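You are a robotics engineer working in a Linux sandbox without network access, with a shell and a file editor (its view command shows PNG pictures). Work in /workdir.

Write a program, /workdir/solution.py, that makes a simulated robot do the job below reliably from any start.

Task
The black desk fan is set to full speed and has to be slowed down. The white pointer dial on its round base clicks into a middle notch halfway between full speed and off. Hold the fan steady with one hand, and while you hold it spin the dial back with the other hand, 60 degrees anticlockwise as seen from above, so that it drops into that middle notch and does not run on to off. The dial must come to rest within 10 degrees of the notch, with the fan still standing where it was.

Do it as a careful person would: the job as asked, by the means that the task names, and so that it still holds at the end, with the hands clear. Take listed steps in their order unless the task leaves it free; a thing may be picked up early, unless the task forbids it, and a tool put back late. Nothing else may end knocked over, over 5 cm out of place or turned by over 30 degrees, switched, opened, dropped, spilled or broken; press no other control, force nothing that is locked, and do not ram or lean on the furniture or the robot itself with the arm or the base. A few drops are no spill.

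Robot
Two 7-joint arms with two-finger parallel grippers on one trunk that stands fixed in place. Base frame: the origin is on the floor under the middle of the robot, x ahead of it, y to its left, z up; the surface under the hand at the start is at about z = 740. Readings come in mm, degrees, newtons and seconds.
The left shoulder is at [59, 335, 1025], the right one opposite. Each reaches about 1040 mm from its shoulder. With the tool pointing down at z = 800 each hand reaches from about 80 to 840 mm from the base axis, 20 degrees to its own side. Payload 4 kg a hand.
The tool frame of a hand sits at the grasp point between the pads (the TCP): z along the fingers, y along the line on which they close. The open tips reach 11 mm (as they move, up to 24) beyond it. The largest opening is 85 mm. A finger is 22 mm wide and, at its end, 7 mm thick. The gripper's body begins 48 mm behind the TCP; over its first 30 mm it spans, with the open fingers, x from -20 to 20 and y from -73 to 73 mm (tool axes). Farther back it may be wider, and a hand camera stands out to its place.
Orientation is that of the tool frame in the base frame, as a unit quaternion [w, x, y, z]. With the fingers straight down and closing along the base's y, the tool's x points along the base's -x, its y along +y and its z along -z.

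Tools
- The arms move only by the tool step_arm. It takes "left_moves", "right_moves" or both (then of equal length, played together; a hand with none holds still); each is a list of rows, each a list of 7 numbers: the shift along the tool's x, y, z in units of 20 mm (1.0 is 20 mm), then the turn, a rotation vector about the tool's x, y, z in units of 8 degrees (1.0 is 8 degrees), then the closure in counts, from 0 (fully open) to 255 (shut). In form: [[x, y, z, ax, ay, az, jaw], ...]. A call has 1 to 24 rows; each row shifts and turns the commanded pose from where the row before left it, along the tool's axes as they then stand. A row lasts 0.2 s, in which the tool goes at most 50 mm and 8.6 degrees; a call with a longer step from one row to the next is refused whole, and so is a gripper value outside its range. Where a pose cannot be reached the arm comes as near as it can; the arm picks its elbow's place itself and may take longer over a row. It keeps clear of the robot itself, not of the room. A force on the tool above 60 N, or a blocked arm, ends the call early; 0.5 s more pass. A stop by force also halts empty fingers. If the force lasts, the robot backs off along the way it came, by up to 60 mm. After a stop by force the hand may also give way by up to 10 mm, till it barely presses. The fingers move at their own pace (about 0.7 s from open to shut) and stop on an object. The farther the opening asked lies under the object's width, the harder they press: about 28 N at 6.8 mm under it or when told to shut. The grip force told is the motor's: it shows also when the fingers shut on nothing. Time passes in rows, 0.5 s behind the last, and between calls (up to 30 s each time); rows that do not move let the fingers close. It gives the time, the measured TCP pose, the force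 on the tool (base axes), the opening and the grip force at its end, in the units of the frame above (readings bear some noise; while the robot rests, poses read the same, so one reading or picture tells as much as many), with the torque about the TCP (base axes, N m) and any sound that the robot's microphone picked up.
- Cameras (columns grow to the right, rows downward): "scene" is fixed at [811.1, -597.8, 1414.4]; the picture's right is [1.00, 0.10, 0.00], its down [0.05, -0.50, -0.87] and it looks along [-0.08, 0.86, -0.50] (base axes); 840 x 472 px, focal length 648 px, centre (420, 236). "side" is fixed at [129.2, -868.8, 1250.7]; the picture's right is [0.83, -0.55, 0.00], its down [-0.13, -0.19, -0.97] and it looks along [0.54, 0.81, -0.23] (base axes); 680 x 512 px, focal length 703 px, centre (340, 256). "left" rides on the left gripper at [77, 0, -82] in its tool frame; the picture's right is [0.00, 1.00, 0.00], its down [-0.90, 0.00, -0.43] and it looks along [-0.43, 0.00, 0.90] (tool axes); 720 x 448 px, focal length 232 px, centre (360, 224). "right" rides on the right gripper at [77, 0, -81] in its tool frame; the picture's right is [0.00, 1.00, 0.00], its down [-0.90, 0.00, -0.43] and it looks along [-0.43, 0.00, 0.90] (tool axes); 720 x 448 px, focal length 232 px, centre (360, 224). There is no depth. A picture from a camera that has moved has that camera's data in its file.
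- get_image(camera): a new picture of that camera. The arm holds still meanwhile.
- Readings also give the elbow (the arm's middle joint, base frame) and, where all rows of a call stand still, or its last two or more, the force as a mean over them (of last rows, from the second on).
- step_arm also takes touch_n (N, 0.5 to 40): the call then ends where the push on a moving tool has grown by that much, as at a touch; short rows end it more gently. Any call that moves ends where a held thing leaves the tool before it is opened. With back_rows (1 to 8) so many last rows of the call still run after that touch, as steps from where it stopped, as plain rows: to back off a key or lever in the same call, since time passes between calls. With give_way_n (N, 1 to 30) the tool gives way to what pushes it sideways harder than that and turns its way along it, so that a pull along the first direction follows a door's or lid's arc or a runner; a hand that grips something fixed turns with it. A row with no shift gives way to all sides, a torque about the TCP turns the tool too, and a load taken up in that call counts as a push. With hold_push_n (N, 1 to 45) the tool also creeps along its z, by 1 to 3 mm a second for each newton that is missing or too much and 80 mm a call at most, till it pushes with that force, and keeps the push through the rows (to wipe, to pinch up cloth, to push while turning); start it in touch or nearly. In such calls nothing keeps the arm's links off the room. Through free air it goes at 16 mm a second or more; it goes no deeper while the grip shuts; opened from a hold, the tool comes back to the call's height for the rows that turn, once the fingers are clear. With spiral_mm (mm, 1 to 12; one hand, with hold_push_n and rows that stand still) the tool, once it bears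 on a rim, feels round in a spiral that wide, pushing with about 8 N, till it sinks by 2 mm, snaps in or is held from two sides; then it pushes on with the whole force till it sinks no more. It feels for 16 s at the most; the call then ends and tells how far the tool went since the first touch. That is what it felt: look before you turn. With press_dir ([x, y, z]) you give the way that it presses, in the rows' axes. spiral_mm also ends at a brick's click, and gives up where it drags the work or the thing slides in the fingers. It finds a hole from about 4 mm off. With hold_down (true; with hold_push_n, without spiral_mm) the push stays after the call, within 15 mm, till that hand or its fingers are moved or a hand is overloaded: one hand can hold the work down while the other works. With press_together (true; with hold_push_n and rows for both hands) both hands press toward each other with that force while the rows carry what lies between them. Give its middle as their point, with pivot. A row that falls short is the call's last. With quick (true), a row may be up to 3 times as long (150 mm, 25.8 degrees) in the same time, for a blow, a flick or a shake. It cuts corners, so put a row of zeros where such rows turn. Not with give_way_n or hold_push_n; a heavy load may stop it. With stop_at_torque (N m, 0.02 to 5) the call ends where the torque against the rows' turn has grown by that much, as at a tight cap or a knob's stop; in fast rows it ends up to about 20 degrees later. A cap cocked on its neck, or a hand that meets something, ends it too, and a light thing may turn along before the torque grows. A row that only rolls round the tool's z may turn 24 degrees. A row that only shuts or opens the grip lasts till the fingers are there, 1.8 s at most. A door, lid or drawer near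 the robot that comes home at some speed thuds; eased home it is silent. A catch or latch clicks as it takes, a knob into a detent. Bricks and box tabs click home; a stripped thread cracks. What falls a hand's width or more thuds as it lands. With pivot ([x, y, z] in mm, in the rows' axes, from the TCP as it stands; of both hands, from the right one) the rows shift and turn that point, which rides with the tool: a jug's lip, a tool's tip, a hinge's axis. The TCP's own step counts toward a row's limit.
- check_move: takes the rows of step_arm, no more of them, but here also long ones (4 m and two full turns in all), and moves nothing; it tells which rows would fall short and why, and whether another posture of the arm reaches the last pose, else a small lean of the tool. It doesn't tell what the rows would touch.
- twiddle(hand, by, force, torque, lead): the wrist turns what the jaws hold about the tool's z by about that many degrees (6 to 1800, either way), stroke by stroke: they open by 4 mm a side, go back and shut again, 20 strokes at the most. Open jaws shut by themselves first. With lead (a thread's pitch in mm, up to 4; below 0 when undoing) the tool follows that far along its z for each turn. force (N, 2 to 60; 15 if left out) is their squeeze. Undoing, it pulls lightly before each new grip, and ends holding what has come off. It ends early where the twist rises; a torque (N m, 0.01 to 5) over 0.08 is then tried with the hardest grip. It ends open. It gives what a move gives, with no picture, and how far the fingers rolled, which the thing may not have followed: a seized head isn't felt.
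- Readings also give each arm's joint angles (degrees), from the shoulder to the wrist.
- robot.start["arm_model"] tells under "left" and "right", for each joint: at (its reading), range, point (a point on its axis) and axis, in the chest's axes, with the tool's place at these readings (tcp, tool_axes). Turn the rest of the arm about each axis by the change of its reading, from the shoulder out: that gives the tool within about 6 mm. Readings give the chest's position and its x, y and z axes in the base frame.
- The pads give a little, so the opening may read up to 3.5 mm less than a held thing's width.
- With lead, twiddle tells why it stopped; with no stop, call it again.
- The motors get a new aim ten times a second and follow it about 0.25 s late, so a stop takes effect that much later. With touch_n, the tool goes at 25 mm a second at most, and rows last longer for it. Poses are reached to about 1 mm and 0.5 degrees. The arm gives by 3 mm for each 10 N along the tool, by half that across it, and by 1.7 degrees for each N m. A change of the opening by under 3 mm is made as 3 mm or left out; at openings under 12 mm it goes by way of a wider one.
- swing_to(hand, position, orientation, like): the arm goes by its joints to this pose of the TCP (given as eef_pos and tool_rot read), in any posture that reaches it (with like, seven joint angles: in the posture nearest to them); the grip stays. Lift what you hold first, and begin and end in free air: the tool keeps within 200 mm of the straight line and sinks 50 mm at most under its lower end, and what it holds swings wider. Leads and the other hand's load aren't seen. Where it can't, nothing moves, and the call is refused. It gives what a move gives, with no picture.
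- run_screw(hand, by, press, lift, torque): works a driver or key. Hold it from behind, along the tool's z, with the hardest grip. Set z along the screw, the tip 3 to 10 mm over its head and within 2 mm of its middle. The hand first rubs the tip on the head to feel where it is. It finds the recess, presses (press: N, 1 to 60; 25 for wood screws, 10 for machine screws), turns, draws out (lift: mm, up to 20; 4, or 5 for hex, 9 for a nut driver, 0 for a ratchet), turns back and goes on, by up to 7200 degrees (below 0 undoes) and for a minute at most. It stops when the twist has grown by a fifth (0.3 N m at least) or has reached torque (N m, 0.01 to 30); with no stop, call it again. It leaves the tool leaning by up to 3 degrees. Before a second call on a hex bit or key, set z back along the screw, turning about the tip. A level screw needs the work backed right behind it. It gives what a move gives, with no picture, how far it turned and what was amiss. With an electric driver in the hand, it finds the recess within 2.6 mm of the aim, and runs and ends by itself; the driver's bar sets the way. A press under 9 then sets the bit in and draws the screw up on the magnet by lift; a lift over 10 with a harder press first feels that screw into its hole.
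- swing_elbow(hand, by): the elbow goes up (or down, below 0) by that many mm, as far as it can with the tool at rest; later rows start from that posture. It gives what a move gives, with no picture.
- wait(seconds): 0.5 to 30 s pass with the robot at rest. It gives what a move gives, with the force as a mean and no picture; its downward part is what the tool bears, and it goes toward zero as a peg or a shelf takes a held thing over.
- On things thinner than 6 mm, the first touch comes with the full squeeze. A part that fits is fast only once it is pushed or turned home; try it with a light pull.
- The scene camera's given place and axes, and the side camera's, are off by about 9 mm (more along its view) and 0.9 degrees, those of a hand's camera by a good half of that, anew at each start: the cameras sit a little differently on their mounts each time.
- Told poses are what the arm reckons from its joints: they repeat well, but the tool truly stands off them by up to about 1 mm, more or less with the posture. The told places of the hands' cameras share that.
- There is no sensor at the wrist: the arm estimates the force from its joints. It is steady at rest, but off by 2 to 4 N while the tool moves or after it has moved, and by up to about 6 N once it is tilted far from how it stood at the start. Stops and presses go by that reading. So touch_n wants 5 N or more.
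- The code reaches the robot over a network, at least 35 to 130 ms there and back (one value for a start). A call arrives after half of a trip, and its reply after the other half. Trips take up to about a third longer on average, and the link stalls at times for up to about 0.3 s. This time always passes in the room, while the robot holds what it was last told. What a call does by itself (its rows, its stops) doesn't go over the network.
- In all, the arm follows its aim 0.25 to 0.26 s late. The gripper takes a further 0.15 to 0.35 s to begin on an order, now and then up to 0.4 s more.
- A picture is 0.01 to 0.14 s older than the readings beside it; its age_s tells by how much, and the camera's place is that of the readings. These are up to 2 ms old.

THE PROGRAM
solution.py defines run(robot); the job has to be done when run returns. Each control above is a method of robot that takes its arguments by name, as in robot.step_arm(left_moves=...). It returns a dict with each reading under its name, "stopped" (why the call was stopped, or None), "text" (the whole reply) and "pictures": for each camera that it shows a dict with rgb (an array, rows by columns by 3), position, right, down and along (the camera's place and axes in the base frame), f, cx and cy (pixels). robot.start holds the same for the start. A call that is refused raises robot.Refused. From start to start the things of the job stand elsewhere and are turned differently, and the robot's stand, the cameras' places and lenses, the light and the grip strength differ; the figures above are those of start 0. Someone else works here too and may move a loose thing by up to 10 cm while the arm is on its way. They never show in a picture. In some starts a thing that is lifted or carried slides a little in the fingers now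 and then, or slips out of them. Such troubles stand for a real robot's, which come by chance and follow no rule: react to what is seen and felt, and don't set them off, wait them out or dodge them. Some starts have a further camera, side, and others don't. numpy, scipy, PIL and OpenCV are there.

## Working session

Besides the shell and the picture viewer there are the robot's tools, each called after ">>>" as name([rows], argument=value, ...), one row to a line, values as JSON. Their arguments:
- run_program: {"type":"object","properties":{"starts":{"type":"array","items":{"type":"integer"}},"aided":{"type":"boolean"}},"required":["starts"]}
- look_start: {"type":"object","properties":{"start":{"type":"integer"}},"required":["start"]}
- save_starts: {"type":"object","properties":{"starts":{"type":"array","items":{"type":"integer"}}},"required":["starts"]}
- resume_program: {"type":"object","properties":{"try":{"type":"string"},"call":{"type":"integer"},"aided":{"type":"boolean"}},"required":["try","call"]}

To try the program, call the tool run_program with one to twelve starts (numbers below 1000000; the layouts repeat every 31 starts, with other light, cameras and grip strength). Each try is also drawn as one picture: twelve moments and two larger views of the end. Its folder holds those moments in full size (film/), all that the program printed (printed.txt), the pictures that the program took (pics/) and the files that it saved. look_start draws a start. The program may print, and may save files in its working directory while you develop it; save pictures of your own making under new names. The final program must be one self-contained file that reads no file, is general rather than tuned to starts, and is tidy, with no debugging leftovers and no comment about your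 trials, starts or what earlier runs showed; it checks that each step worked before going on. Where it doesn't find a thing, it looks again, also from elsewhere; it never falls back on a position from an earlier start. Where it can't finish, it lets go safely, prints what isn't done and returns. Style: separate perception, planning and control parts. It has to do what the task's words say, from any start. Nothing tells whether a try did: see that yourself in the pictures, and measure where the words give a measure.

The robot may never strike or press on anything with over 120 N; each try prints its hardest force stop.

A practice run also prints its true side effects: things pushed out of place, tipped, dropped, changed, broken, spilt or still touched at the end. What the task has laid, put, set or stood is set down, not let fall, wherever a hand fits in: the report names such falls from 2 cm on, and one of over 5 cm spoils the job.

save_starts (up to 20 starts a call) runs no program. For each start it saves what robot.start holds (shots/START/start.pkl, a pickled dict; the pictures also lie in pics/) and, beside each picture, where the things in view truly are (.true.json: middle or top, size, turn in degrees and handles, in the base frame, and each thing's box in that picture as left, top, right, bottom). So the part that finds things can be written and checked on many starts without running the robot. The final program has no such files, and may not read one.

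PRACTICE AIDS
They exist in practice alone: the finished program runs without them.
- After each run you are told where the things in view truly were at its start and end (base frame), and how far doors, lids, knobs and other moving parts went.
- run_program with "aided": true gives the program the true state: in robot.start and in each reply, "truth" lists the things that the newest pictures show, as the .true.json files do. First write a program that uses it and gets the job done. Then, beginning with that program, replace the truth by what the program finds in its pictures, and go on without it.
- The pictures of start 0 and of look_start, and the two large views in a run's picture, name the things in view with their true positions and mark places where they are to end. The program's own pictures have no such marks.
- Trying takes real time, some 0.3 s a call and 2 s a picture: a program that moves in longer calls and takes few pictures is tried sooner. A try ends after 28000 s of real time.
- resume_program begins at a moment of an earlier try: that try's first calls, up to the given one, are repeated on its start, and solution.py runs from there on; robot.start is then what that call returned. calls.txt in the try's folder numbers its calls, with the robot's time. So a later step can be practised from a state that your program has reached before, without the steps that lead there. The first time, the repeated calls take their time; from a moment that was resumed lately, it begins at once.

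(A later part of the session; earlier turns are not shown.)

```bash
cd /workdir && ls -la . dev runs && cat dev/p_geom.py && cat dev/p_plan.py
```

```text
.:
total 80
drwxr-xr-x  8 agent agent  4096 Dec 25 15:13 .
drwxr-xr-x 22 root  root   4096 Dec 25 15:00 ..
drwxr-xr-x  2 agent agent  4096 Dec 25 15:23 dev
drwxr-xr-x  2 agent agent  4096 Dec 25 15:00 pics
drwxr-xr-x 13 agent agent  4096 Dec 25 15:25 runs
drwxr-xr-x 33 agent agent  4096 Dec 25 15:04 shots
-rw-r--r--  1 agent agent 22758 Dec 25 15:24 solution.py
drwxr-xr-x  3 agent agent  4096 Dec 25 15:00 start0
-rw-r--r--  1 agent agent  1686 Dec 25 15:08 tools_fan.py
-rw-r--r--  1 agent agent  1741 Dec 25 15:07 tools_hand.py
-rw-r--r--  1 agent agent  1396 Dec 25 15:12 tools_hand2.py
-rw-r--r--  1 agent agent   535 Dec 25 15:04 tools_sheet.py
-rw-r--r--  1 agent agent   740 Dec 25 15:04 tools_tab.py
-rw-r--r--  1 agent agent   919 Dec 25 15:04 tools_zoom.py
drwxr-xr-x  2 agent agent  4096 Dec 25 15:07 view

dev:
total 52
drwxr-xr-x 2 agent agent  4096 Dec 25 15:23 .
drwxr-xr-x 8 agent agent  4096 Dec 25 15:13 ..
-rw-r--r-- 1 agent agent  2965 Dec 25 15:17 p_geom.py
-rw-r--r-- 1 agent agent 14551 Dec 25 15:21 p_plan.py
-rw-r--r-- 1 agent agent   490 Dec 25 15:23 sheet.py
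-rw-r--r-- 1 agent agent  3664 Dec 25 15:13 study.py
-rw-r--r-- 1 agent agent   988 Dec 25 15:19 t_plan.py
-rw-r--r-- 1 agent agent   307 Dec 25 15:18 t_plan2.py
-rw-r--r-- 1 agent agent  5242 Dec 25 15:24 x_aided.py

runs:
total 52
drwxr-xr-x 13 agent agent 4096 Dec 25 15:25 .
drwxr-xr-x  8 agent agent 4096 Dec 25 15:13 ..
drwxr-xr-x  4 agent agent 4096 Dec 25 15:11 003_start1
drwxr-xr-x  4 agent agent 4096 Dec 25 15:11 004_start1
drwxr-xr-x  4 agent agent 4096 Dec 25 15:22 005_start0
drwxr-xr-x  4 agent agent 4096 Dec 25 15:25 006_start1
drwxr-xr-x  4 agent agent 4096 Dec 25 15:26 006_start10
drwxr-xr-x  4 agent agent 4096 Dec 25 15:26 006_start14
drwxr-xr-x  4 agent agent 4096 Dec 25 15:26 006_start17
drwxr-xr-x  4 agent agent 4096 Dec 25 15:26 006_start27
drwxr-xr-x  4 agent agent 4096 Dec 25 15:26 006_start29
drwxr-xr-x  4 agent agent 4096 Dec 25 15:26 006_start3
drwxr-xr-x  4 agent agent 4096 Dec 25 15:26 006_start8
"""Slow a desk fan down: one hand holds its column, the other turns the dial to the middle notch.

Lengths are in mm and angles in degrees. Poses are 4 x 4 matrices. The fan's frame stands on the
table under the column, with x toward the fan's front and z up.
"""
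from dataclasses import dataclass, replace

import cv2
import numpy as np
from scipy.optimize import least_squares
from scipy.spatial.distance import cdist
from scipy.spatial.transform import Rotation

HANDS = ("left", "right")
SIDE = {"left": 1, "right": -1}
TABLE_Z = 740.0

# The fan's shape, in its own frame.
BASE_RADIUS = 106.0
COLUMN_RADIUS = 15.5
HUB_Z = 265.0
CAGE_X, CAGE_RADIUS = 40.0, 131.0
DIAL_X, DIAL_RADIUS = 65.0, 16.0
PLINTH_RADIUS, PLINTH_Z = 34.0, 36.0
DIAL_TOP, RIDGE_TOP = 50.0, 59.0
FULL_SPEED, MIDDLE_NOTCH = 60.0, 120.0  # where the pointer points, anticlockwise from the front


# ---------------------------------------------------------------------------------------------
# Geometry
# ---------------------------------------------------------------------------------------------

def make_pose(position=(0, 0, 0), rotation=np.eye(3)):
    pose = np.eye(4)
    pose[:3, :3], pose[:3, 3] = rotation, position
    return pose


def turn(axis, degrees):
    return make_pose(rotation=Rotation.from_euler(axis, degrees, degrees=True).as_matrix())


def shift(x=0.0, y=0.0, z=0.0):
    return make_pose((x, y, z))


def apply(pose, points):
    return np.asarray(points) @ pose[:3, :3].T + pose[:3, 3]


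def rotation_between(start, end):
    """The rotation vector, in degrees and in the axes of start, that leads to end."""
    return Rotation.from_matrix(start[:3, :3].T @ end[:3, :3]).as_rotvec(degrees=True)


def straight_path(start, end, step=30.0, step_turn=7.0):
    """Evenly spaced poses from just after start up to end."""
    move, spin = end[:3, 3] - start[:3, 3], rotation_between(start, end)
    count = int(max(np.linalg.norm(move) / step, np.linalg.norm(spin) / step_turn)) + 1
    return [make_pose(start[:3, 3] + part * move,
                      start[:3, :3] @ Rotation.from_rotvec(part * spin, degrees=True).as_matrix())
            for part in np.arange(1, count + 1) / count]


def wrap(degrees, period=360.0):
    return (degrees + period / 2) % period - period / 2


def unit(vectors):
    return vectors / np.linalg.norm(vectors, axis=-1, keepdims=True)


@dataclass(frozen=True)
class Fan:
    """Where the fan stands, which way it faces, and where its pointer points."""
    x: float
    y: float
    facing: float
    z: float = TABLE_Z
    pointer: float = FULL_SPEED

    @property
    def pose(self):
        return shift(self.x, self.y, self.z) @ turn("z", self.facing)

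    def distance_to(self, other):
        """How far the column or the dial, whichever is farther, lies from that of the other."""
        parts = [[0, 0, 0], [DIAL_X, 0, 0]]
        return np.linalg.norm(apply(self.pose, parts) - apply(other.pose, parts), axis=1).max()


# ---------------------------------------------------------------------------------------------
# Planning
# ---------------------------------------------------------------------------------------------

WRIST_BACK = 309.5          # from the TCP back to the wrist's centre
UPPER_ARM, FOREARM = 421.0, 314.5
WRIST_REACH = (275.0, 724.0)  # usable distances between shoulder and wrist
ARM_RADIUS = 48.0
DIAL_OPENING, COLUMN_OPENING = 54.0, 60.0  # of the jaws on the way in
DIAL_DEPTH, COLUMN_DEPTH = 14.0, 12.0      # where the gripped axis lies along the tool's z
STAND_OFF, CLOSE_UP = 200.0, 55.0          # from where the hands look before they go in
AMPLE = 18.0                # more clearance than this counts no further
LEAST_CLEARANCE = 3.0


class Arm:
    """The kinematics of one arm, in the base frame."""

    def __init__(self, hand, start):
        model = start["arm_model"][hand]
        chest = make_pose(start["chest position"], np.transpose(start["chest axes"]))
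        self.side = SIDE[hand]
        self.zero = np.array(model["at"])
        self.low, self.high = np.transpose(model["range"])
        self.points = apply(chest, model["point"])
        self.axes = unit(np.array(model["axis"]) @ chest[:3, :3].T)
        self.tool = chest @ make_pose(model["tcp"], np.transpose(model["tool_axes"]))
        self.shoulder = self.points[1]

    def forward(self, joints):
        """The tool's pose and the elbow's place at these joint angles."""
        spins = Rotation.from_rotvec(self.axes * (joints - self.zero)[:, None], degrees=True)
        chain = [np.eye(4)]
        for point, spin in zip(self.points, spins.as_matrix()):
            chain.append(chain[-1] @ make_pose(point - spin @ point, spin))
        return chain[-1] @ self.tool, apply(chain[3], self.points[3])

    def elbow_for(self, pose):
        """The highest elbow with which the arm reaches the pose, or None."""
        wrist = apply(pose, [0, 0, -WRIST_BACK])
        span = np.linalg.norm(wrist - self.shoulder)
        if not WRIST_REACH[0] < span < WRIST_REACH[1]:
            return None
        along = (wrist - self.shoulder) / span
        up = unit(np.array([0, 0, 1.0]) - along[2] * along)
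        outward = self.side * np.cross(up, along)
        foot = (span ** 2 + UPPER_ARM ** 2 - FOREARM ** 2) / (2 * span)
        for lean in np.radians([10, -10, 30, -30, 50]):
            elbow = self.shoulder + foot * along + np.sqrt(UPPER_ARM ** 2 - foot ** 2) * (
                np.cos(lean) * up + np.sin(lean) * outward)
            if unit(wrist - elbow) @ pose[:3, 2] > np.cos(np.radians(108)):
                return elbow
        return None

    def posture_for(self, pose):
        """Joint angles for the pose, with the elbow up and the wrist far from its limits."""
        elbow = self.elbow_for(pose)
        if elbow is None:
            return None

        def misfit(joints):
            tool, bend = self.forward(joints)
            return np.r_[tool[:3, 3] - pose[:3, 3], 5 * rotation_between(tool, pose),
                         0.05 * (bend - elbow), 0.02 * joints[[2, 4, 6]]]

        fits = [least_squares(misfit, [0, 30, 0, 90, roll, -50, -roll], max_nfev=60,
                              bounds=(self.low + 2, self.high - 2)) for roll in (-60, 60)]
        best = min(fits, key=lambda fit: fit.cost)
        return best.x if np.linalg.norm(best.fun[:6]) < 5 else None

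    def balls(self, pose, elbow):
        wrist = apply(pose, [0, 0, -WRIST_BACK])
        return np.vstack([rod(self.shoulder, elbow, ARM_RADIUS, 30), rod(elbow, wrist, ARM_RADIUS, 30)])


# Bodies are sets of balls: rows of x, y, z and radius.

def rod(start, end, radius, step=9.0):
    count = int(np.linalg.norm(np.subtract(end, start)) / step) + 2
    return np.c_[np.linspace(start, end, count), np.full(count, radius)]


def box_edges(low, high, step=9.0):
    ticks = [np.linspace(a, b, int((b - a) / step) + 2) for a, b in zip(low, high)]
    grid = np.stack(np.meshgrid(*ticks), -1).reshape(-1, 3)
    on_edge = (np.isclose(grid, low) | np.isclose(grid, high)).sum(1) >= 2
    return np.c_[grid[on_edge], np.zeros(on_edge.sum())]


def placed(pose, balls):
    return np.c_[apply(pose, balls[:, :3]), balls[:, 3]]


def gap_between(balls, others):
    return (cdist(balls[:, :3], others[:, :3]) - balls[:, 3:] - others[:, 3]).min()


def tip_reach(opening):
    """How far the finger tips stand beyond the TCP: they swing forward as they close."""
    return np.sqrt(57.5 ** 2 - (opening / 2 - 5.6) ** 2) - 33.0


def finger_balls(opening):
    reach = tip_reach(opening)
    pad = box_edges([-11, opening / 2, reach - 38], [11, opening / 2 + 7.5, reach])
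    return np.vstack([pad, pad * [1, -1, 1, 1]])


def palm_balls(opening):
    """Everything behind the pads: linkage, housing, cameras and wrist."""
    half, reach = opening / 2, tip_reach(opening)
    crank = np.arctan2(reach + 33, half - 5.6) - 0.99
    linkage = [(13, -77), (half + 7.5, reach - 44.5), (half + 25.5, reach - 51),
               (30.6 + 31.7 * np.cos(crank), -83.5 + 31.7 * np.sin(crank)), (30.6, -83.5)]
    links = [rod([x, side * a[0], a[1]], [x, side * b[0], b[1]], 7)
             for a, b in zip(linkage, linkage[1:]) for x in (-12, 12) for side in (-1, 1)]
    around = np.radians(np.arange(0, 360, 20))
    return np.vstack(links + [
        box_edges([-16, -30, -100], [16, 30, -48]),
        np.c_[35 * np.cos(around), 35 * np.sin(around), np.tile([-104, 3], (len(around), 1))],
        box_edges([-54, -16, -119], [-33, 16, -82]),
        placed(shift(83, 0, -96) @ turn("y", -25.5), box_edges([-12] * 3, [12] * 3)),
        rod([40, 0, -120], [75, 0, -103], 6),
        box_edges([35, -46, -164], [78, 46, -141], 15),
        rod([0, 0, -135], [0, 0, -270], 39, 18),
        [[0, 0, -WRIST_BACK, 55]]])


def hand_balls(opening):
    return np.vstack([finger_balls(opening), palm_balls(opening)])


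def drum_distance(radial, axial, radius, half_length, rounding=0.0):
    across, along = radial - radius + rounding, np.abs(axial) - half_length + rounding
    return (np.hypot(np.maximum(across, 0), np.maximum(along, 0))
            + np.minimum(np.maximum(across, along), 0) - rounding)


def fan_clearance(balls):
    """The least distance of balls, given in the fan's frame, from the fan and the table."""
    x, y, z, size = balls.T
    from_hub, from_column = np.hypot(y, z - HUB_Z), np.hypot(x, y)
    from_dial = np.hypot(x - DIAL_X, y)
    over_base = z - (37 - 25 * np.minimum(from_column / BASE_RADIUS, 1) ** 2)
    beside_base = np.maximum(from_column - BASE_RADIUS, 0)
    return (np.minimum.reduce([
        z,
        np.where(over_base > 0, np.hypot(beside_base, over_base), beside_base + over_base * (beside_base == 0)),
        drum_distance(from_column, z - 100, COLUMN_RADIUS + 1, 100),
        drum_distance(from_dial, z, PLINTH_RADIUS, PLINTH_Z),
        drum_distance(from_dial, z, DIAL_RADIUS, RIDGE_TOP),
        drum_distance(from_hub, x - CAGE_X, CAGE_RADIUS, 47, 40),
        np.hypot(from_hub - CAGE_RADIUS, x - CAGE_X) - 3.5,
        drum_distance(from_hub, x + 60, 51, 55, 15),
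        drum_distance(np.hypot(x + 25, y), z - 195, 36, 30, 5)]) - size).min()


def pointing(bearing, dip):
    """A tool at the origin that comes from this bearing, dips below level and has its camera up."""
    return turn("z", bearing) @ turn("y", -90 - dip)


@dataclass(frozen=True)
class Grasp:
    """A way to grip an upright round part of the fan, in the fan's frame."""
    point: tuple
    depth: float
    opening: float
    bearing: float
    dip: float
    roll: float = 0.0
    sweep: float = 0.0    # how far the hand can go round the part, anticlockwise
    swerve: float = 0.0   # how far round the way in begins

    def pose(self, swept=0.0, back=0.0):
        """The tool's pose after part of the sweep, or drawn back along the way in."""
        outer = max(back - CLOSE_UP, 0) / (STAND_OFF - CLOSE_UP)
        bearing = self.bearing + swept + outer * self.swerve
        away = apply(turn("z", bearing), [back, 0, 45 * outer ** 2])
        return (shift(*(self.point + away)) @ pointing(bearing, self.dip)
                @ turn("z", self.roll * (1 - outer)) @ shift(z=-self.depth))

    def near_poses(self):
        sweeps = np.linspace(0, self.sweep, int(self.sweep / 12) + 1)
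        return [self.pose(swept) for swept in sweeps] + [self.pose(back=back) for back in (20, CLOSE_UP)]

    def far_poses(self):
        return [self.pose(back=back) for back in np.linspace(CLOSE_UP, STAND_OFF, 5)[1:]]


def dial_grasps():
    """Grips whose lower finger corners pass just above the plinth."""
    past_axis = tip_reach(2 * DIAL_RADIUS) - DIAL_DEPTH
    for dip in (8, 10, 12, 15, 18):
        height = PLINTH_Z + 3.5 + past_axis * np.sin(np.radians(dip)) + 11 * np.cos(np.radians(dip))
        for sweep in (60, 48, 36):
            for bearing in np.arange(-92, 93 - sweep, 4.0):
                yield Grasp((DIAL_X, 0, height), DIAL_DEPTH, DIAL_OPENING, bearing, dip, sweep=sweep)


def column_grasps():
    """Grips from the side or from behind; a roll tips the camera away from the cage."""
    for bearing in np.r_[-180:-59:4.0, 60:180:4.0]:
        for dip, height in ((0, 82), (0, 90), (3, 85), (5, 90)):
            for roll in (0, 8, 16, 26, 36) if abs(bearing) < 118 else (0,):
                yield Grasp((0, 0, height), COLUMN_DEPTH, COLUMN_OPENING, bearing, dip, np.sign(bearing) * roll)


def rate(grasps):
    """The grasps that clear the fan, each with its merit, the best first."""
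    grasps = list(grasps)
    palm = palm_balls(grasps[0].opening)
    rated = []
    for grasp in grasps:
        clearance = min(fan_clearance(placed(pose, palm)) for pose in grasp.near_poses())
        if clearance >= LEAST_CLEARANCE:
            rated.append((min(clearance, AMPLE) - 0.4 * abs(grasp.roll) - 5 * (0 < grasp.sweep < 60), grasp))
    return sorted(rated, key=lambda item: -item[0])


@dataclass(frozen=True)
class Plan:
    holder: str
    turner: str
    hold: Grasp
    twist: Grasp
    merit: float

    @property
    def grasps(self):
        return {self.holder: self.hold, self.turner: self.twist}


class Planner:
    """Chooses the hands' roles and grasps, and the ways to them."""

    def __init__(self, start):
        self.arms = {hand: Arm(hand, start) for hand in HANDS}
        self.holds = rate(column_grasps())
        self.twists = rate(dial_grasps())

    def reach_margin(self, hand, poses, fan):
        """How far the wrist stays from the end of its reach; None if a pose is out of reach."""
        arm, spans = self.arms[hand], []
        for pose in poses:
            pose = fan.pose @ pose
            wrist = apply(pose, [0, 0, -WRIST_BACK])
            if wrist[0] < 170 or abs(wrist[1]) > 640 or arm.elbow_for(pose) is None:
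                return None
            spans.append(np.linalg.norm(wrist - arm.shoulder))
        return WRIST_REACH[1] - max(spans)

    def with_way_in(self, hand, grasp, fan):
        """The grasp with the straightest way in that the arm can follow, or None."""
        balls = hand_balls(grasp.opening)
        for swerve in (0, 15, -15, 30, -30, 45, -45, 60, -60):
            trial = replace(grasp, swerve=swerve)
            poses = trial.far_poses()
            if (self.reach_margin(hand, poses, fan) is not None
                    and min(fan_clearance(placed(pose, balls)) for pose in poses) > 10):
                return trial
        return None

    def reachable(self, hand, rated, fan):
        """The best grasp that the hand reaches from each bearing, with its merit."""
        found = {}
        for merit, grasp in rated:
            key = grasp.bearing, grasp.sweep
            margin = None if key in found else self.reach_margin(hand, grasp.near_poses(), fan)
            grasp = None if margin is None else self.with_way_in(hand, grasp, fan)
            if grasp:
                found[key] = (merit + 0.08 * min(margin, 40) - 0.02 * abs(grasp.swerve), grasp)
        return list(found.values())

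    def bodies(self, hand, opening, poses, fan):
        """The hand and its arm at these poses of the fan's frame."""
        arm, balls = self.arms[hand], hand_balls(opening)
        poses = [fan.pose @ pose for pose in poses]
        return np.vstack([part for pose in poses
                          for part in (placed(pose, balls), arm.balls(pose, arm.elbow_for(pose)))])

    def gap(self, plan, fan):
        """The least distance between the two arms while one, then the other, goes in."""
        hold, twist = plan.hold, plan.twist
        waiting = self.bodies(plan.turner, twist.opening, twist.far_poses()[-1:], fan)
        entering = self.bodies(plan.holder, hold.opening, hold.far_poses()[1::2], fan)
        holding = self.bodies(plan.holder, 2 * COLUMN_RADIUS, [hold.pose()], fan)
        turning = self.bodies(plan.turner, twist.opening,
                              [twist.pose(), twist.pose(twist.sweep)] + twist.far_poses()[::3], fan)
        return min(gap_between(waiting, entering), gap_between(holding, turning))

    def plan(self, fan):
        """The pair of grasps with the most room, or None."""
        pairs = []
        for holder, turner in (HANDS, HANDS[::-1]):
            twists = self.reachable(turner, self.twists, fan)
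            pairs += [Plan(holder, turner, hold, twist, min(a, b) + 0.2 * max(a, b))
                      for a, hold in self.reachable(holder, self.holds, fan) for b, twist in twists
                      if 70 < SIDE[holder] * (twist.bearing + twist.sweep / 2 - hold.bearing) % 360 < 250]
        best = None
        for pair in sorted(pairs, key=lambda pair: -pair.merit):
            if best and best.merit >= pair.merit:
                break
            gap = self.gap(pair, fan)
            merit = pair.merit - 0.6 * max(22 - gap, 0)
            if gap > 8 and (best is None or merit > best.merit):
                best = replace(pair, merit=merit)
        return best

    def swing_clearance(self, hand, start, end, fan, other):
        """How near a swing between two postures comes to the fan, the table or the other arm."""
        arm, balls, nearest = self.arms[hand], hand_balls(85.0), np.inf
        for joints in np.linspace(start, end, 16)[1:-1]:
            pose, elbow = arm.forward(joints)
            body = np.vstack([placed(pose, balls), arm.balls(pose, elbow)])
            nearest = min(nearest, fan_clearance(placed(np.linalg.inv(fan.pose), body)),
                          gap_between(body[::3], other[::3]))
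        return nearest
```

```bash
cd /workdir && cat dev/x_aided.py && cat dev/t_plan.py && cat dev/sheet.py
```

```text
import pickle
def pose_of(r,hand):
    w,*v=r[hand+'_tool_rot']; return make_pose(r[hand+'_eef_pos'],Rotation.from_quat([*v,w]).as_matrix())
def counts(opening): return float(np.clip((85.2-opening)/0.335,0,255))
class Rig:
    def __init__(s,robot):
        s.robot=robot; s.state=dict(robot.start); s.opening={h:85.2 for h in HANDS}; s.shots=[]; s.truth={}; s.aim={h:pose_of(robot.start,h) for h in HANDS}; s.note(robot.start)
    def note(s,r):
        for t in r.get('truth',[]): s.truth[t['name']]=t
    def pose(s,h): return pose_of(s.state,h)
    def rows(s,h,path):
        rows=[];last=s.aim[h]
        for p in path:
            rows.append([*map(float,last[:3,:3].T@(p[:3,3]-last[:3,3])/20),*map(float,rotation_between(last,p)/8),counts(s.opening[h])]); last=p
        return rows
    def follow(s,paths,tag='',**kw):
        n=max(map(len,paths.values())); rows={h:s.rows(h,p+p[-1:]*(n-len(p))) for h,p in paths.items()}
        for i in range(0,n,24):
            r=s.robot.step_arm(**{h+'_moves':rows[h][i:i+24] for h in rows},**kw); s.state.update(r); s.note(r)
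            if r['stopped']: break
        for h,p in paths.items(): s.log(h,p[-1],tag,r); s.aim[h]=s.pose(h) if r['stopped'] else p[-1]
        return r
    def log(s,h,p,tag,r):
        q=s.pose(h); f=s.truth.get('desk fan'); k=s.truth.get('desk fan speed dial')
        extra=[l for l in r['text'].split('\n') if not l.startswith(('left_','right_','chest','clock','left joints','right joints'))]
        print(f"{r['clock']:.1f} {tag} {h} err",np.round(q[:3,3]-p[:3,3],1),np.round(rotation_between(p,q),1),'F',r[h+'_contact_force'],'M',r[h+'_moment'],'op',r[h+'_opening'],r[h+'_finger_force'],'q',np.round(r[h+'_joint angles']).astype(int),r['stopped'],extra,'|',f and (f['handles'][0],f['yaw'],f['tilt']),k and k['now'])
    def go(s,h,p,tag='',step=30,**kw): return s.follow({h:straight_path(s.aim[h],p,step)},tag,**kw)
    def grip(s,h,o,n=1):
        s.opening[h]=o; return s.follow({h:[s.aim[h]]*n},'grip')
    def swing(s,h,p,q):
        x,y,z,w=Rotation.from_matrix(p[:3,:3]).as_quat()
        r=s.robot.swing_to(hand=h,position=list(map(float,p[:3,3])),orientation=list(map(float,[w,x,y,z])),like=list(map(float,q))); s.state.update(r); s.note(r); s.log(h,p,'swing',r); s.aim[h]=p
    def look(s,tag,*cams):
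        for c in cams:
            r=s.robot.get_image(camera=c); s.note(r)
            s.shots.append(dict(tag=tag,cam=c,pic=r['pictures'][c],truth=dict(s.truth),tool=s.pose(c) if c in HANDS else None,opening=s.state.get(c+'_opening'),tools={h:s.pose(h) for h in HANDS},openings={h:s.state[h+'_opening'] for h in HANDS}))
        f=s.truth['desk fan']; k=s.truth['desk fan speed dial']; a=np.radians(f['yaw']-90)
        c=(np.array(f['handles'][0][:2])+np.array(k['pivot'][:2])-65*np.array([np.cos(a),np.sin(a)]))/2
        return Fan(*c,f['yaw']-90,pointer=180-k['now'])
def survey_pose(h): return shift(420,SIDE[h]*330,1110)@pointing(180,42)@turn('z',195)
def run(robot):
    rig=Rig(robot)
    try: job(rig)
    finally: pickle.dump(rig.shots,open('shots.pkl','wb'))
def job(rig):
    P=Planner(rig.robot.start)
    rig.follow({h:straight_path(rig.pose(h),survey_pose(h)) for h in HANDS},'survey')
    fan=rig.look('survey',*rig.robot.start['pictures'])
    def come_in(h,g):
        rig.opening[h]=g.opening
        rig.follow({h:[fan.pose@g.pose(back=b) for b in np.linspace(STAND_OFF,CLOSE_UP,14)]},'close'); f=rig.look('close',*HANDS)
        if f.distance_to(fan)>5:
            print('MOVED',f); rig.follow({h:[fan.pose@g.pose(back=b) for b in np.linspace(CLOSE_UP,STAND_OFF,14)]},'out'); return False
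        rig.go(h,fan.pose@g.pose(),'in',step=10); return True
    for attempt in range(3):
        if attempt: fan=rig.look('entry',*HANDS)
        plan=P.plan(fan); h,w=plan.hold,plan.twist; print('PLAN',plan.holder,h.bearing,h.dip,h.point[2],h.roll,h.swerve,'|',w.bearing,w.sweep,w.dip,w.swerve)
        for h,g in plan.grasps.items():
            p=fan.pose@g.pose(back=STAND_OFF); q=P.arms[h].posture_for(p); o=HANDS[1-HANDS.index(h)]
            other=np.vstack([placed(rig.pose(o),hand_balls(85)),P.arms[o].balls(rig.pose(o),rig.state[o+'_elbow'])])
            print('swing clearance',P.swing_clearance(h,rig.state[h+'_joint angles'],q,fan,other))
            rig.swing(h,p,q)
        fan2=rig.look('entry',*HANDS)
        if fan2.distance_to(fan)>5: print('MOVED',fan2); continue
        H,T=plan.holder,plan.turner
        if come_in(H,plan.hold): break
    rig.grip(H,0); fan=rig.look('held',T)
    if not come_in(T,plan.twist): return
    rig.look('in',T)
    for k in range(3):
        a=min(120-fan.pointer,plan.twist.sweep)
        if a<4: break
        rig.grip(T,0)
        n=int(a/3)+1
        rig.follow({T:[fan.pose@plan.twist.pose(a*i/n) for i in range(1,n+1)]},'sweep')
        rig.grip(T,plan.twist.opening); fan=rig.look('swept',T)
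        rig.follow({T:[fan.pose@plan.twist.pose(x) for x in np.linspace(a,0,n+1)]},'back'); fan=rig.look('back',T)
    rig.follow({T:[fan.pose@plan.twist.pose(back=b) for b in np.linspace(0,STAND_OFF,20)]},'out')
    rig.grip(H,plan.hold.opening)
    rig.follow({H:[fan.pose@plan.hold.pose(back=b) for b in np.linspace(0,STAND_OFF,20)]},'out')
    rig.look('end','left','right')
import pickle,json,time,sys
exec(open('dev/p_geom.py').read()+open('dev/p_plan.py').read())
def truth(s):
    t=json.load(open(f'shots/{s}/pics/000_scene.true.json'))['things']
    f=[x for x in t if x['name']=='desk fan'][0]
    return Fan(*f['handles'][0][:2], (f['yaw']-90)%360)
d=pickle.load(open('shots/0/start.pkl','rb'))
t=time.time(); P=Planner(d); print(time.time()-t,len(P.holds),len(P.twists))
print(np.round(pointing(180,20),2))
for s in range(31):
    f=truth(s); t=time.time(); p=P.plan(f)
    if p is None: print(s,f,'none'); continue
    cl=lambda g:min(fan_clearance(placed(q,palm_balls(g.opening))) for q in g.near_poses())
    h,w=p.hold,p.twist
    print(s,f.x,f.y,f.facing,'hold',p.holder,h.bearing,h.dip,h.point[2],h.roll,'sw',h.swerve,'cl %.0f rm %.0f'%(cl(h),P.reach_margin(p.holder,h.near_poses(),f)),'| twist',w.bearing,w.sweep,w.dip,'sw',w.swerve,'cl %.0f rm %.0f'%(cl(w),P.reach_margin(p.turner,w.near_poses(),f)),'gap %.0f t %.1f'%(P.gap(p,f),time.time()-t))
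import pickle,sys,numpy as np
from PIL import Image,ImageDraw
sh=pickle.load(open(sys.argv[1]+'/shots.pkl','rb'))
sel=[s for s in sh if s['cam'] in('left','right')]
if len(sys.argv)>2: sel=[sel[int(i)] for i in sys.argv[2].split(',')]
sel=sel[:12]
S=Image.new('RGB',(720*3,448*((len(sel)+2)//3)))
for i,s in enumerate(sel):
    im=Image.fromarray(s['pic']['rgb']); ImageDraw.Draw(im).text((5,5),s['tag']+' '+s['cam'],fill=(255,0,0)); S.paste(im,(720*(i%3),448*(i//3)))
S.save('view/a.png')
```

```bash
cd /workdir && cat runs/006_start8/printed.txt | cut -c1-330; ls runs/006_start8 runs/006_start8/film runs/006_start8/pics; python dev/sheet.py runs/006_start8
```

```text
4.5 survey left err [-0.8  0.   0. ] [-0.2  0.1 -0.2] F [0.4, -1.3, 0.9] M [0.39, 0.05, 0.28] op 85.1 0.0 q [-107   35 -143  130   64   51  130] None [] | ([781.0, 95.0, 877.0], 164.0, 0) 120.0
4.5 survey right err [-0.5  1.1  0. ] [-0.3 -0.1  0.1] F [0.2, 0.2, 2.0] M [-0.12, 0.26, -0.07] op 85.1 0.1 q [ -7 -24  -3 131 -10  25 175] None [] | ([781.0, 95.0, 877.0], 164.0, 0) 120.0
PLAN right -180.0 0 90 -0.0 0 | 32.0 36 10 15
swing clearance 89.52506080575614
17.6 swing right err [-0.1  0.  -0.3] [-0.  -0.1 -0.2] F [1.5, 5.3, 4.2] M [-0.62, 0.22, -0.13] op 85.1 0.0 q [-12  75  -8  71  89 -80 -33] None [] | ([781.0, 95.0, 877.0], 164.0, 0) 120.0
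swing clearance 91.86593206757311
26.6 swing left err [ 0.4 -0.5  0.1] [0.1 0.1 0.1] F [-1.4, -2.3, 1.5] M [0.69, -0.19, 0.37] op 85.1 0.1 q [-35  70  -9  81 100 -75 -30] None [] | ([781.0, 95.0, 877.0], 164.0, 0) 120.0
30.9 close right err [ 0.1  0.6 -0.7] [-0.  -0.1 -0.2] F [1.4, 3.9, 4.7] M [-0.52, 0.13, -0.05] op 60.3 0.2 q [  1  84 -12  56  83 -70 -36] None [] | ([781.0, 95.0, 877.0], 164.0, 0) 120.0
33.0 in right err [  6.5 -11.    2.4] [-1.7 -0.2 -0.6] F [1.6, -8.3, 8.4] M [-0.88, 0.24, -0.8] op 62.2 5.8 q [  5  86 -12  50  80 -65 -39] None [] | ([784.0, 93.0, 877.0], 166.0, 0) 120.0
34.5 grip right err [ 4.3 -7.9  0.7] [-1.  -0.1 -0.2] F [0.9, -6.2, 6.3] M [-0.75, 0.48, -0.28] op 33.7 30.9 q [  5  87 -12  49  81 -66 -40] None [] | ([787.0, 92.0, 877.0], 168.0, 0) 120.0
38.8 close left err [-0.1  0.4  0.2] [-0.1  0.  -0.3] F [0.6, -1.9, -1.2] M [0.2, -0.3, 0.06] op 54.4 0.0 q [-20  84  -9  52 103 -76 -46] None [] | ([787.0, 92.0, 877.0], 168.0, 0) 120.0
40.9 in left err [ 0.4  0.8 -0.2] [-0.1  0.  -0.3] F [0.4, -1.4, 3.3] M [0.69, 0.06, 0.11] op 54.4 0.0 q [-15  85 -10  49 100 -72 -48] None [] | ([788.0, 92.0, 877.0], 168.0, 0) 120.0
42.5 grip left err [-0.   0.7  0.6] [-0.2 -0.  -0.3] F [-0.2, -1.3, 2.1] M [0.71, 0.03, -0.09] op 30.7 31.0 q [-15  85 -10  49 100 -72 -48] None [] | ([788.0, 92.0, 877.0], 168.0, 0) 119.6
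46.4 sweep left err [-0.5  0.5  0.3] [0.1 0.1 0.3] F [-2.1, -0.2, 0.7] M [0.62, -0.23, 0.18] op 30.7 30.8 q [-15  76 -23  93  42 -56   9] None [] | ([788.0, 92.0, 877.0], 169.0, 0) 83.3
47.7 grip left err [-0.4  0.4  0.5] [ 0.1 -0.3 -0. ] F [-1.4, 0.1, 0.2] M [0.52, -0.12, 0.11] op 54.4 0.0 q [-15  76 -23  93  42 -56   9] None [] | ([788.0, 92.0, 877.0], 169.0, 0) 83.3
51.2 back left err [-0.7  0.4 -0.5] [-0.1 -0.3  0.1] F [0.6, -2.0, -1.1] M [0.27, -0.25, 0.11] op 54.4 0.0 q [-16  84 -13  52 102 -69 -46] None [] | ([789.0, 92.0, 877.0], 169.0, 0) 83.3
52.8 grip left err [-0.4  0.6  0.1] [-0.1  0.1  0. ] F [1.5, -3.1, 0.9] M [0.44, -0.24, -0.08] op 31.1 30.1 q [-16  85 -13  51 102 -70 -46] None [] | ([789.0, 92.0, 877.0], 169.0, 0) 83.7
55.0 sweep left err [-0.4  0.6 -0.1] [-0.1  0.1  0.1] F [-0.3, -2.2, 0.4] M [0.53, -0.4, 0.09] op 31.1 30.7 q [-21  78 -25  83  69 -50  -8] None ['heard: click'] | ([789.0, 92.0, 877.0], 169.0, 0) 60.6
56.3 grip left err [0.1 0.8 0.5] [0.  0.  0.1] F [1.1, -2.7, -0.2] M [0.5, -0.24, 0.16] op 53.6 0.0 q [-21  78 -25  83  69 -50  -8] None [] | ([789.0, 92.0, 878.0], 169.0, 0) 60.5
58.8 back left err [-1.3  0.4 -0.5] [ 0.  -0.2  0.1] F [0.2, -0.2, 0.3] M [0.36, -0.25, 0.09] op 53.6 0.0 q [-17  84 -14  52 104 -69 -46] None [] | ([789.0, 92.0, 877.0], 169.0, 0) 60.4
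63.6 out left err [-0.9  0.7  0.5] [-0.1  0.1 -0. ] F [0.1, -2.1, 2.2] M [0.65, -0.1, 0.15] op 53.6 0.1 q [-40  69 -16  91  97 -66 -22] None [] | ([789.0, 92.0, 878.0], 169.0, 0) 60.3
65.3 grip right err [ 4.1 -6.4 -2. ] [-1.7 -0.1  0.1] F [-2.0, 3.4, 2.5] M [-0.33, 0.32, -0.33] op 59.6 0.1 q [  5  87 -12  50  80 -65 -39] None [] | ([789.0, 92.0, 877.0], 169.0, 0) 60.3
70.0 out right err [ 0.1  0.9 -0.1] [-0.1 -0.  -0. ] F [2.1, 5.3, 3.8] M [-0.43, 0.2, 0.19] op 59.9 0.0 q [-10  80  -5  56  92 -85 -45] None [] | ([793.0, 91.0, 877.0], 171.0, 0) 60.2
runs/006_start8:
calls.txt
film
film.png
pics
printed.txt
shots.pkl
solution.py

runs/006_start8/film:
00_0s.png
01_5s.png
02_18s.png
03_27s.png
04_33s.png
05_39s.png
06_39s.png
07_46s.png
08_53s.png
09_59s.png
10_65s.png
11_70s.png

runs/006_start8/pics:
000_left.json
000_left.png
000_right.json
000_right.png
000_scene.json
000_scene.png
000_side.json
000_side.png
002_scene.json
002_scene.png
003_right.json
003_right.png
004_left.json
004_left.png
005_side.json
005_side.png
010_left.json
010_left.png
011_right.json
011_right.png
013_left.json
013_left.png
014_right.json
014_right.png
018_left.json
018_left.png
021_left.json
021_left.png
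022_right.json
022_right.png
024_left.json
024_left.png
029_left.json
029_left.png
031_left.json
031_left.png
036_left.json
036_left.png
039_left.json
039_left.png
044_left.json
044_left.png
045_right.json
045_right.png
```

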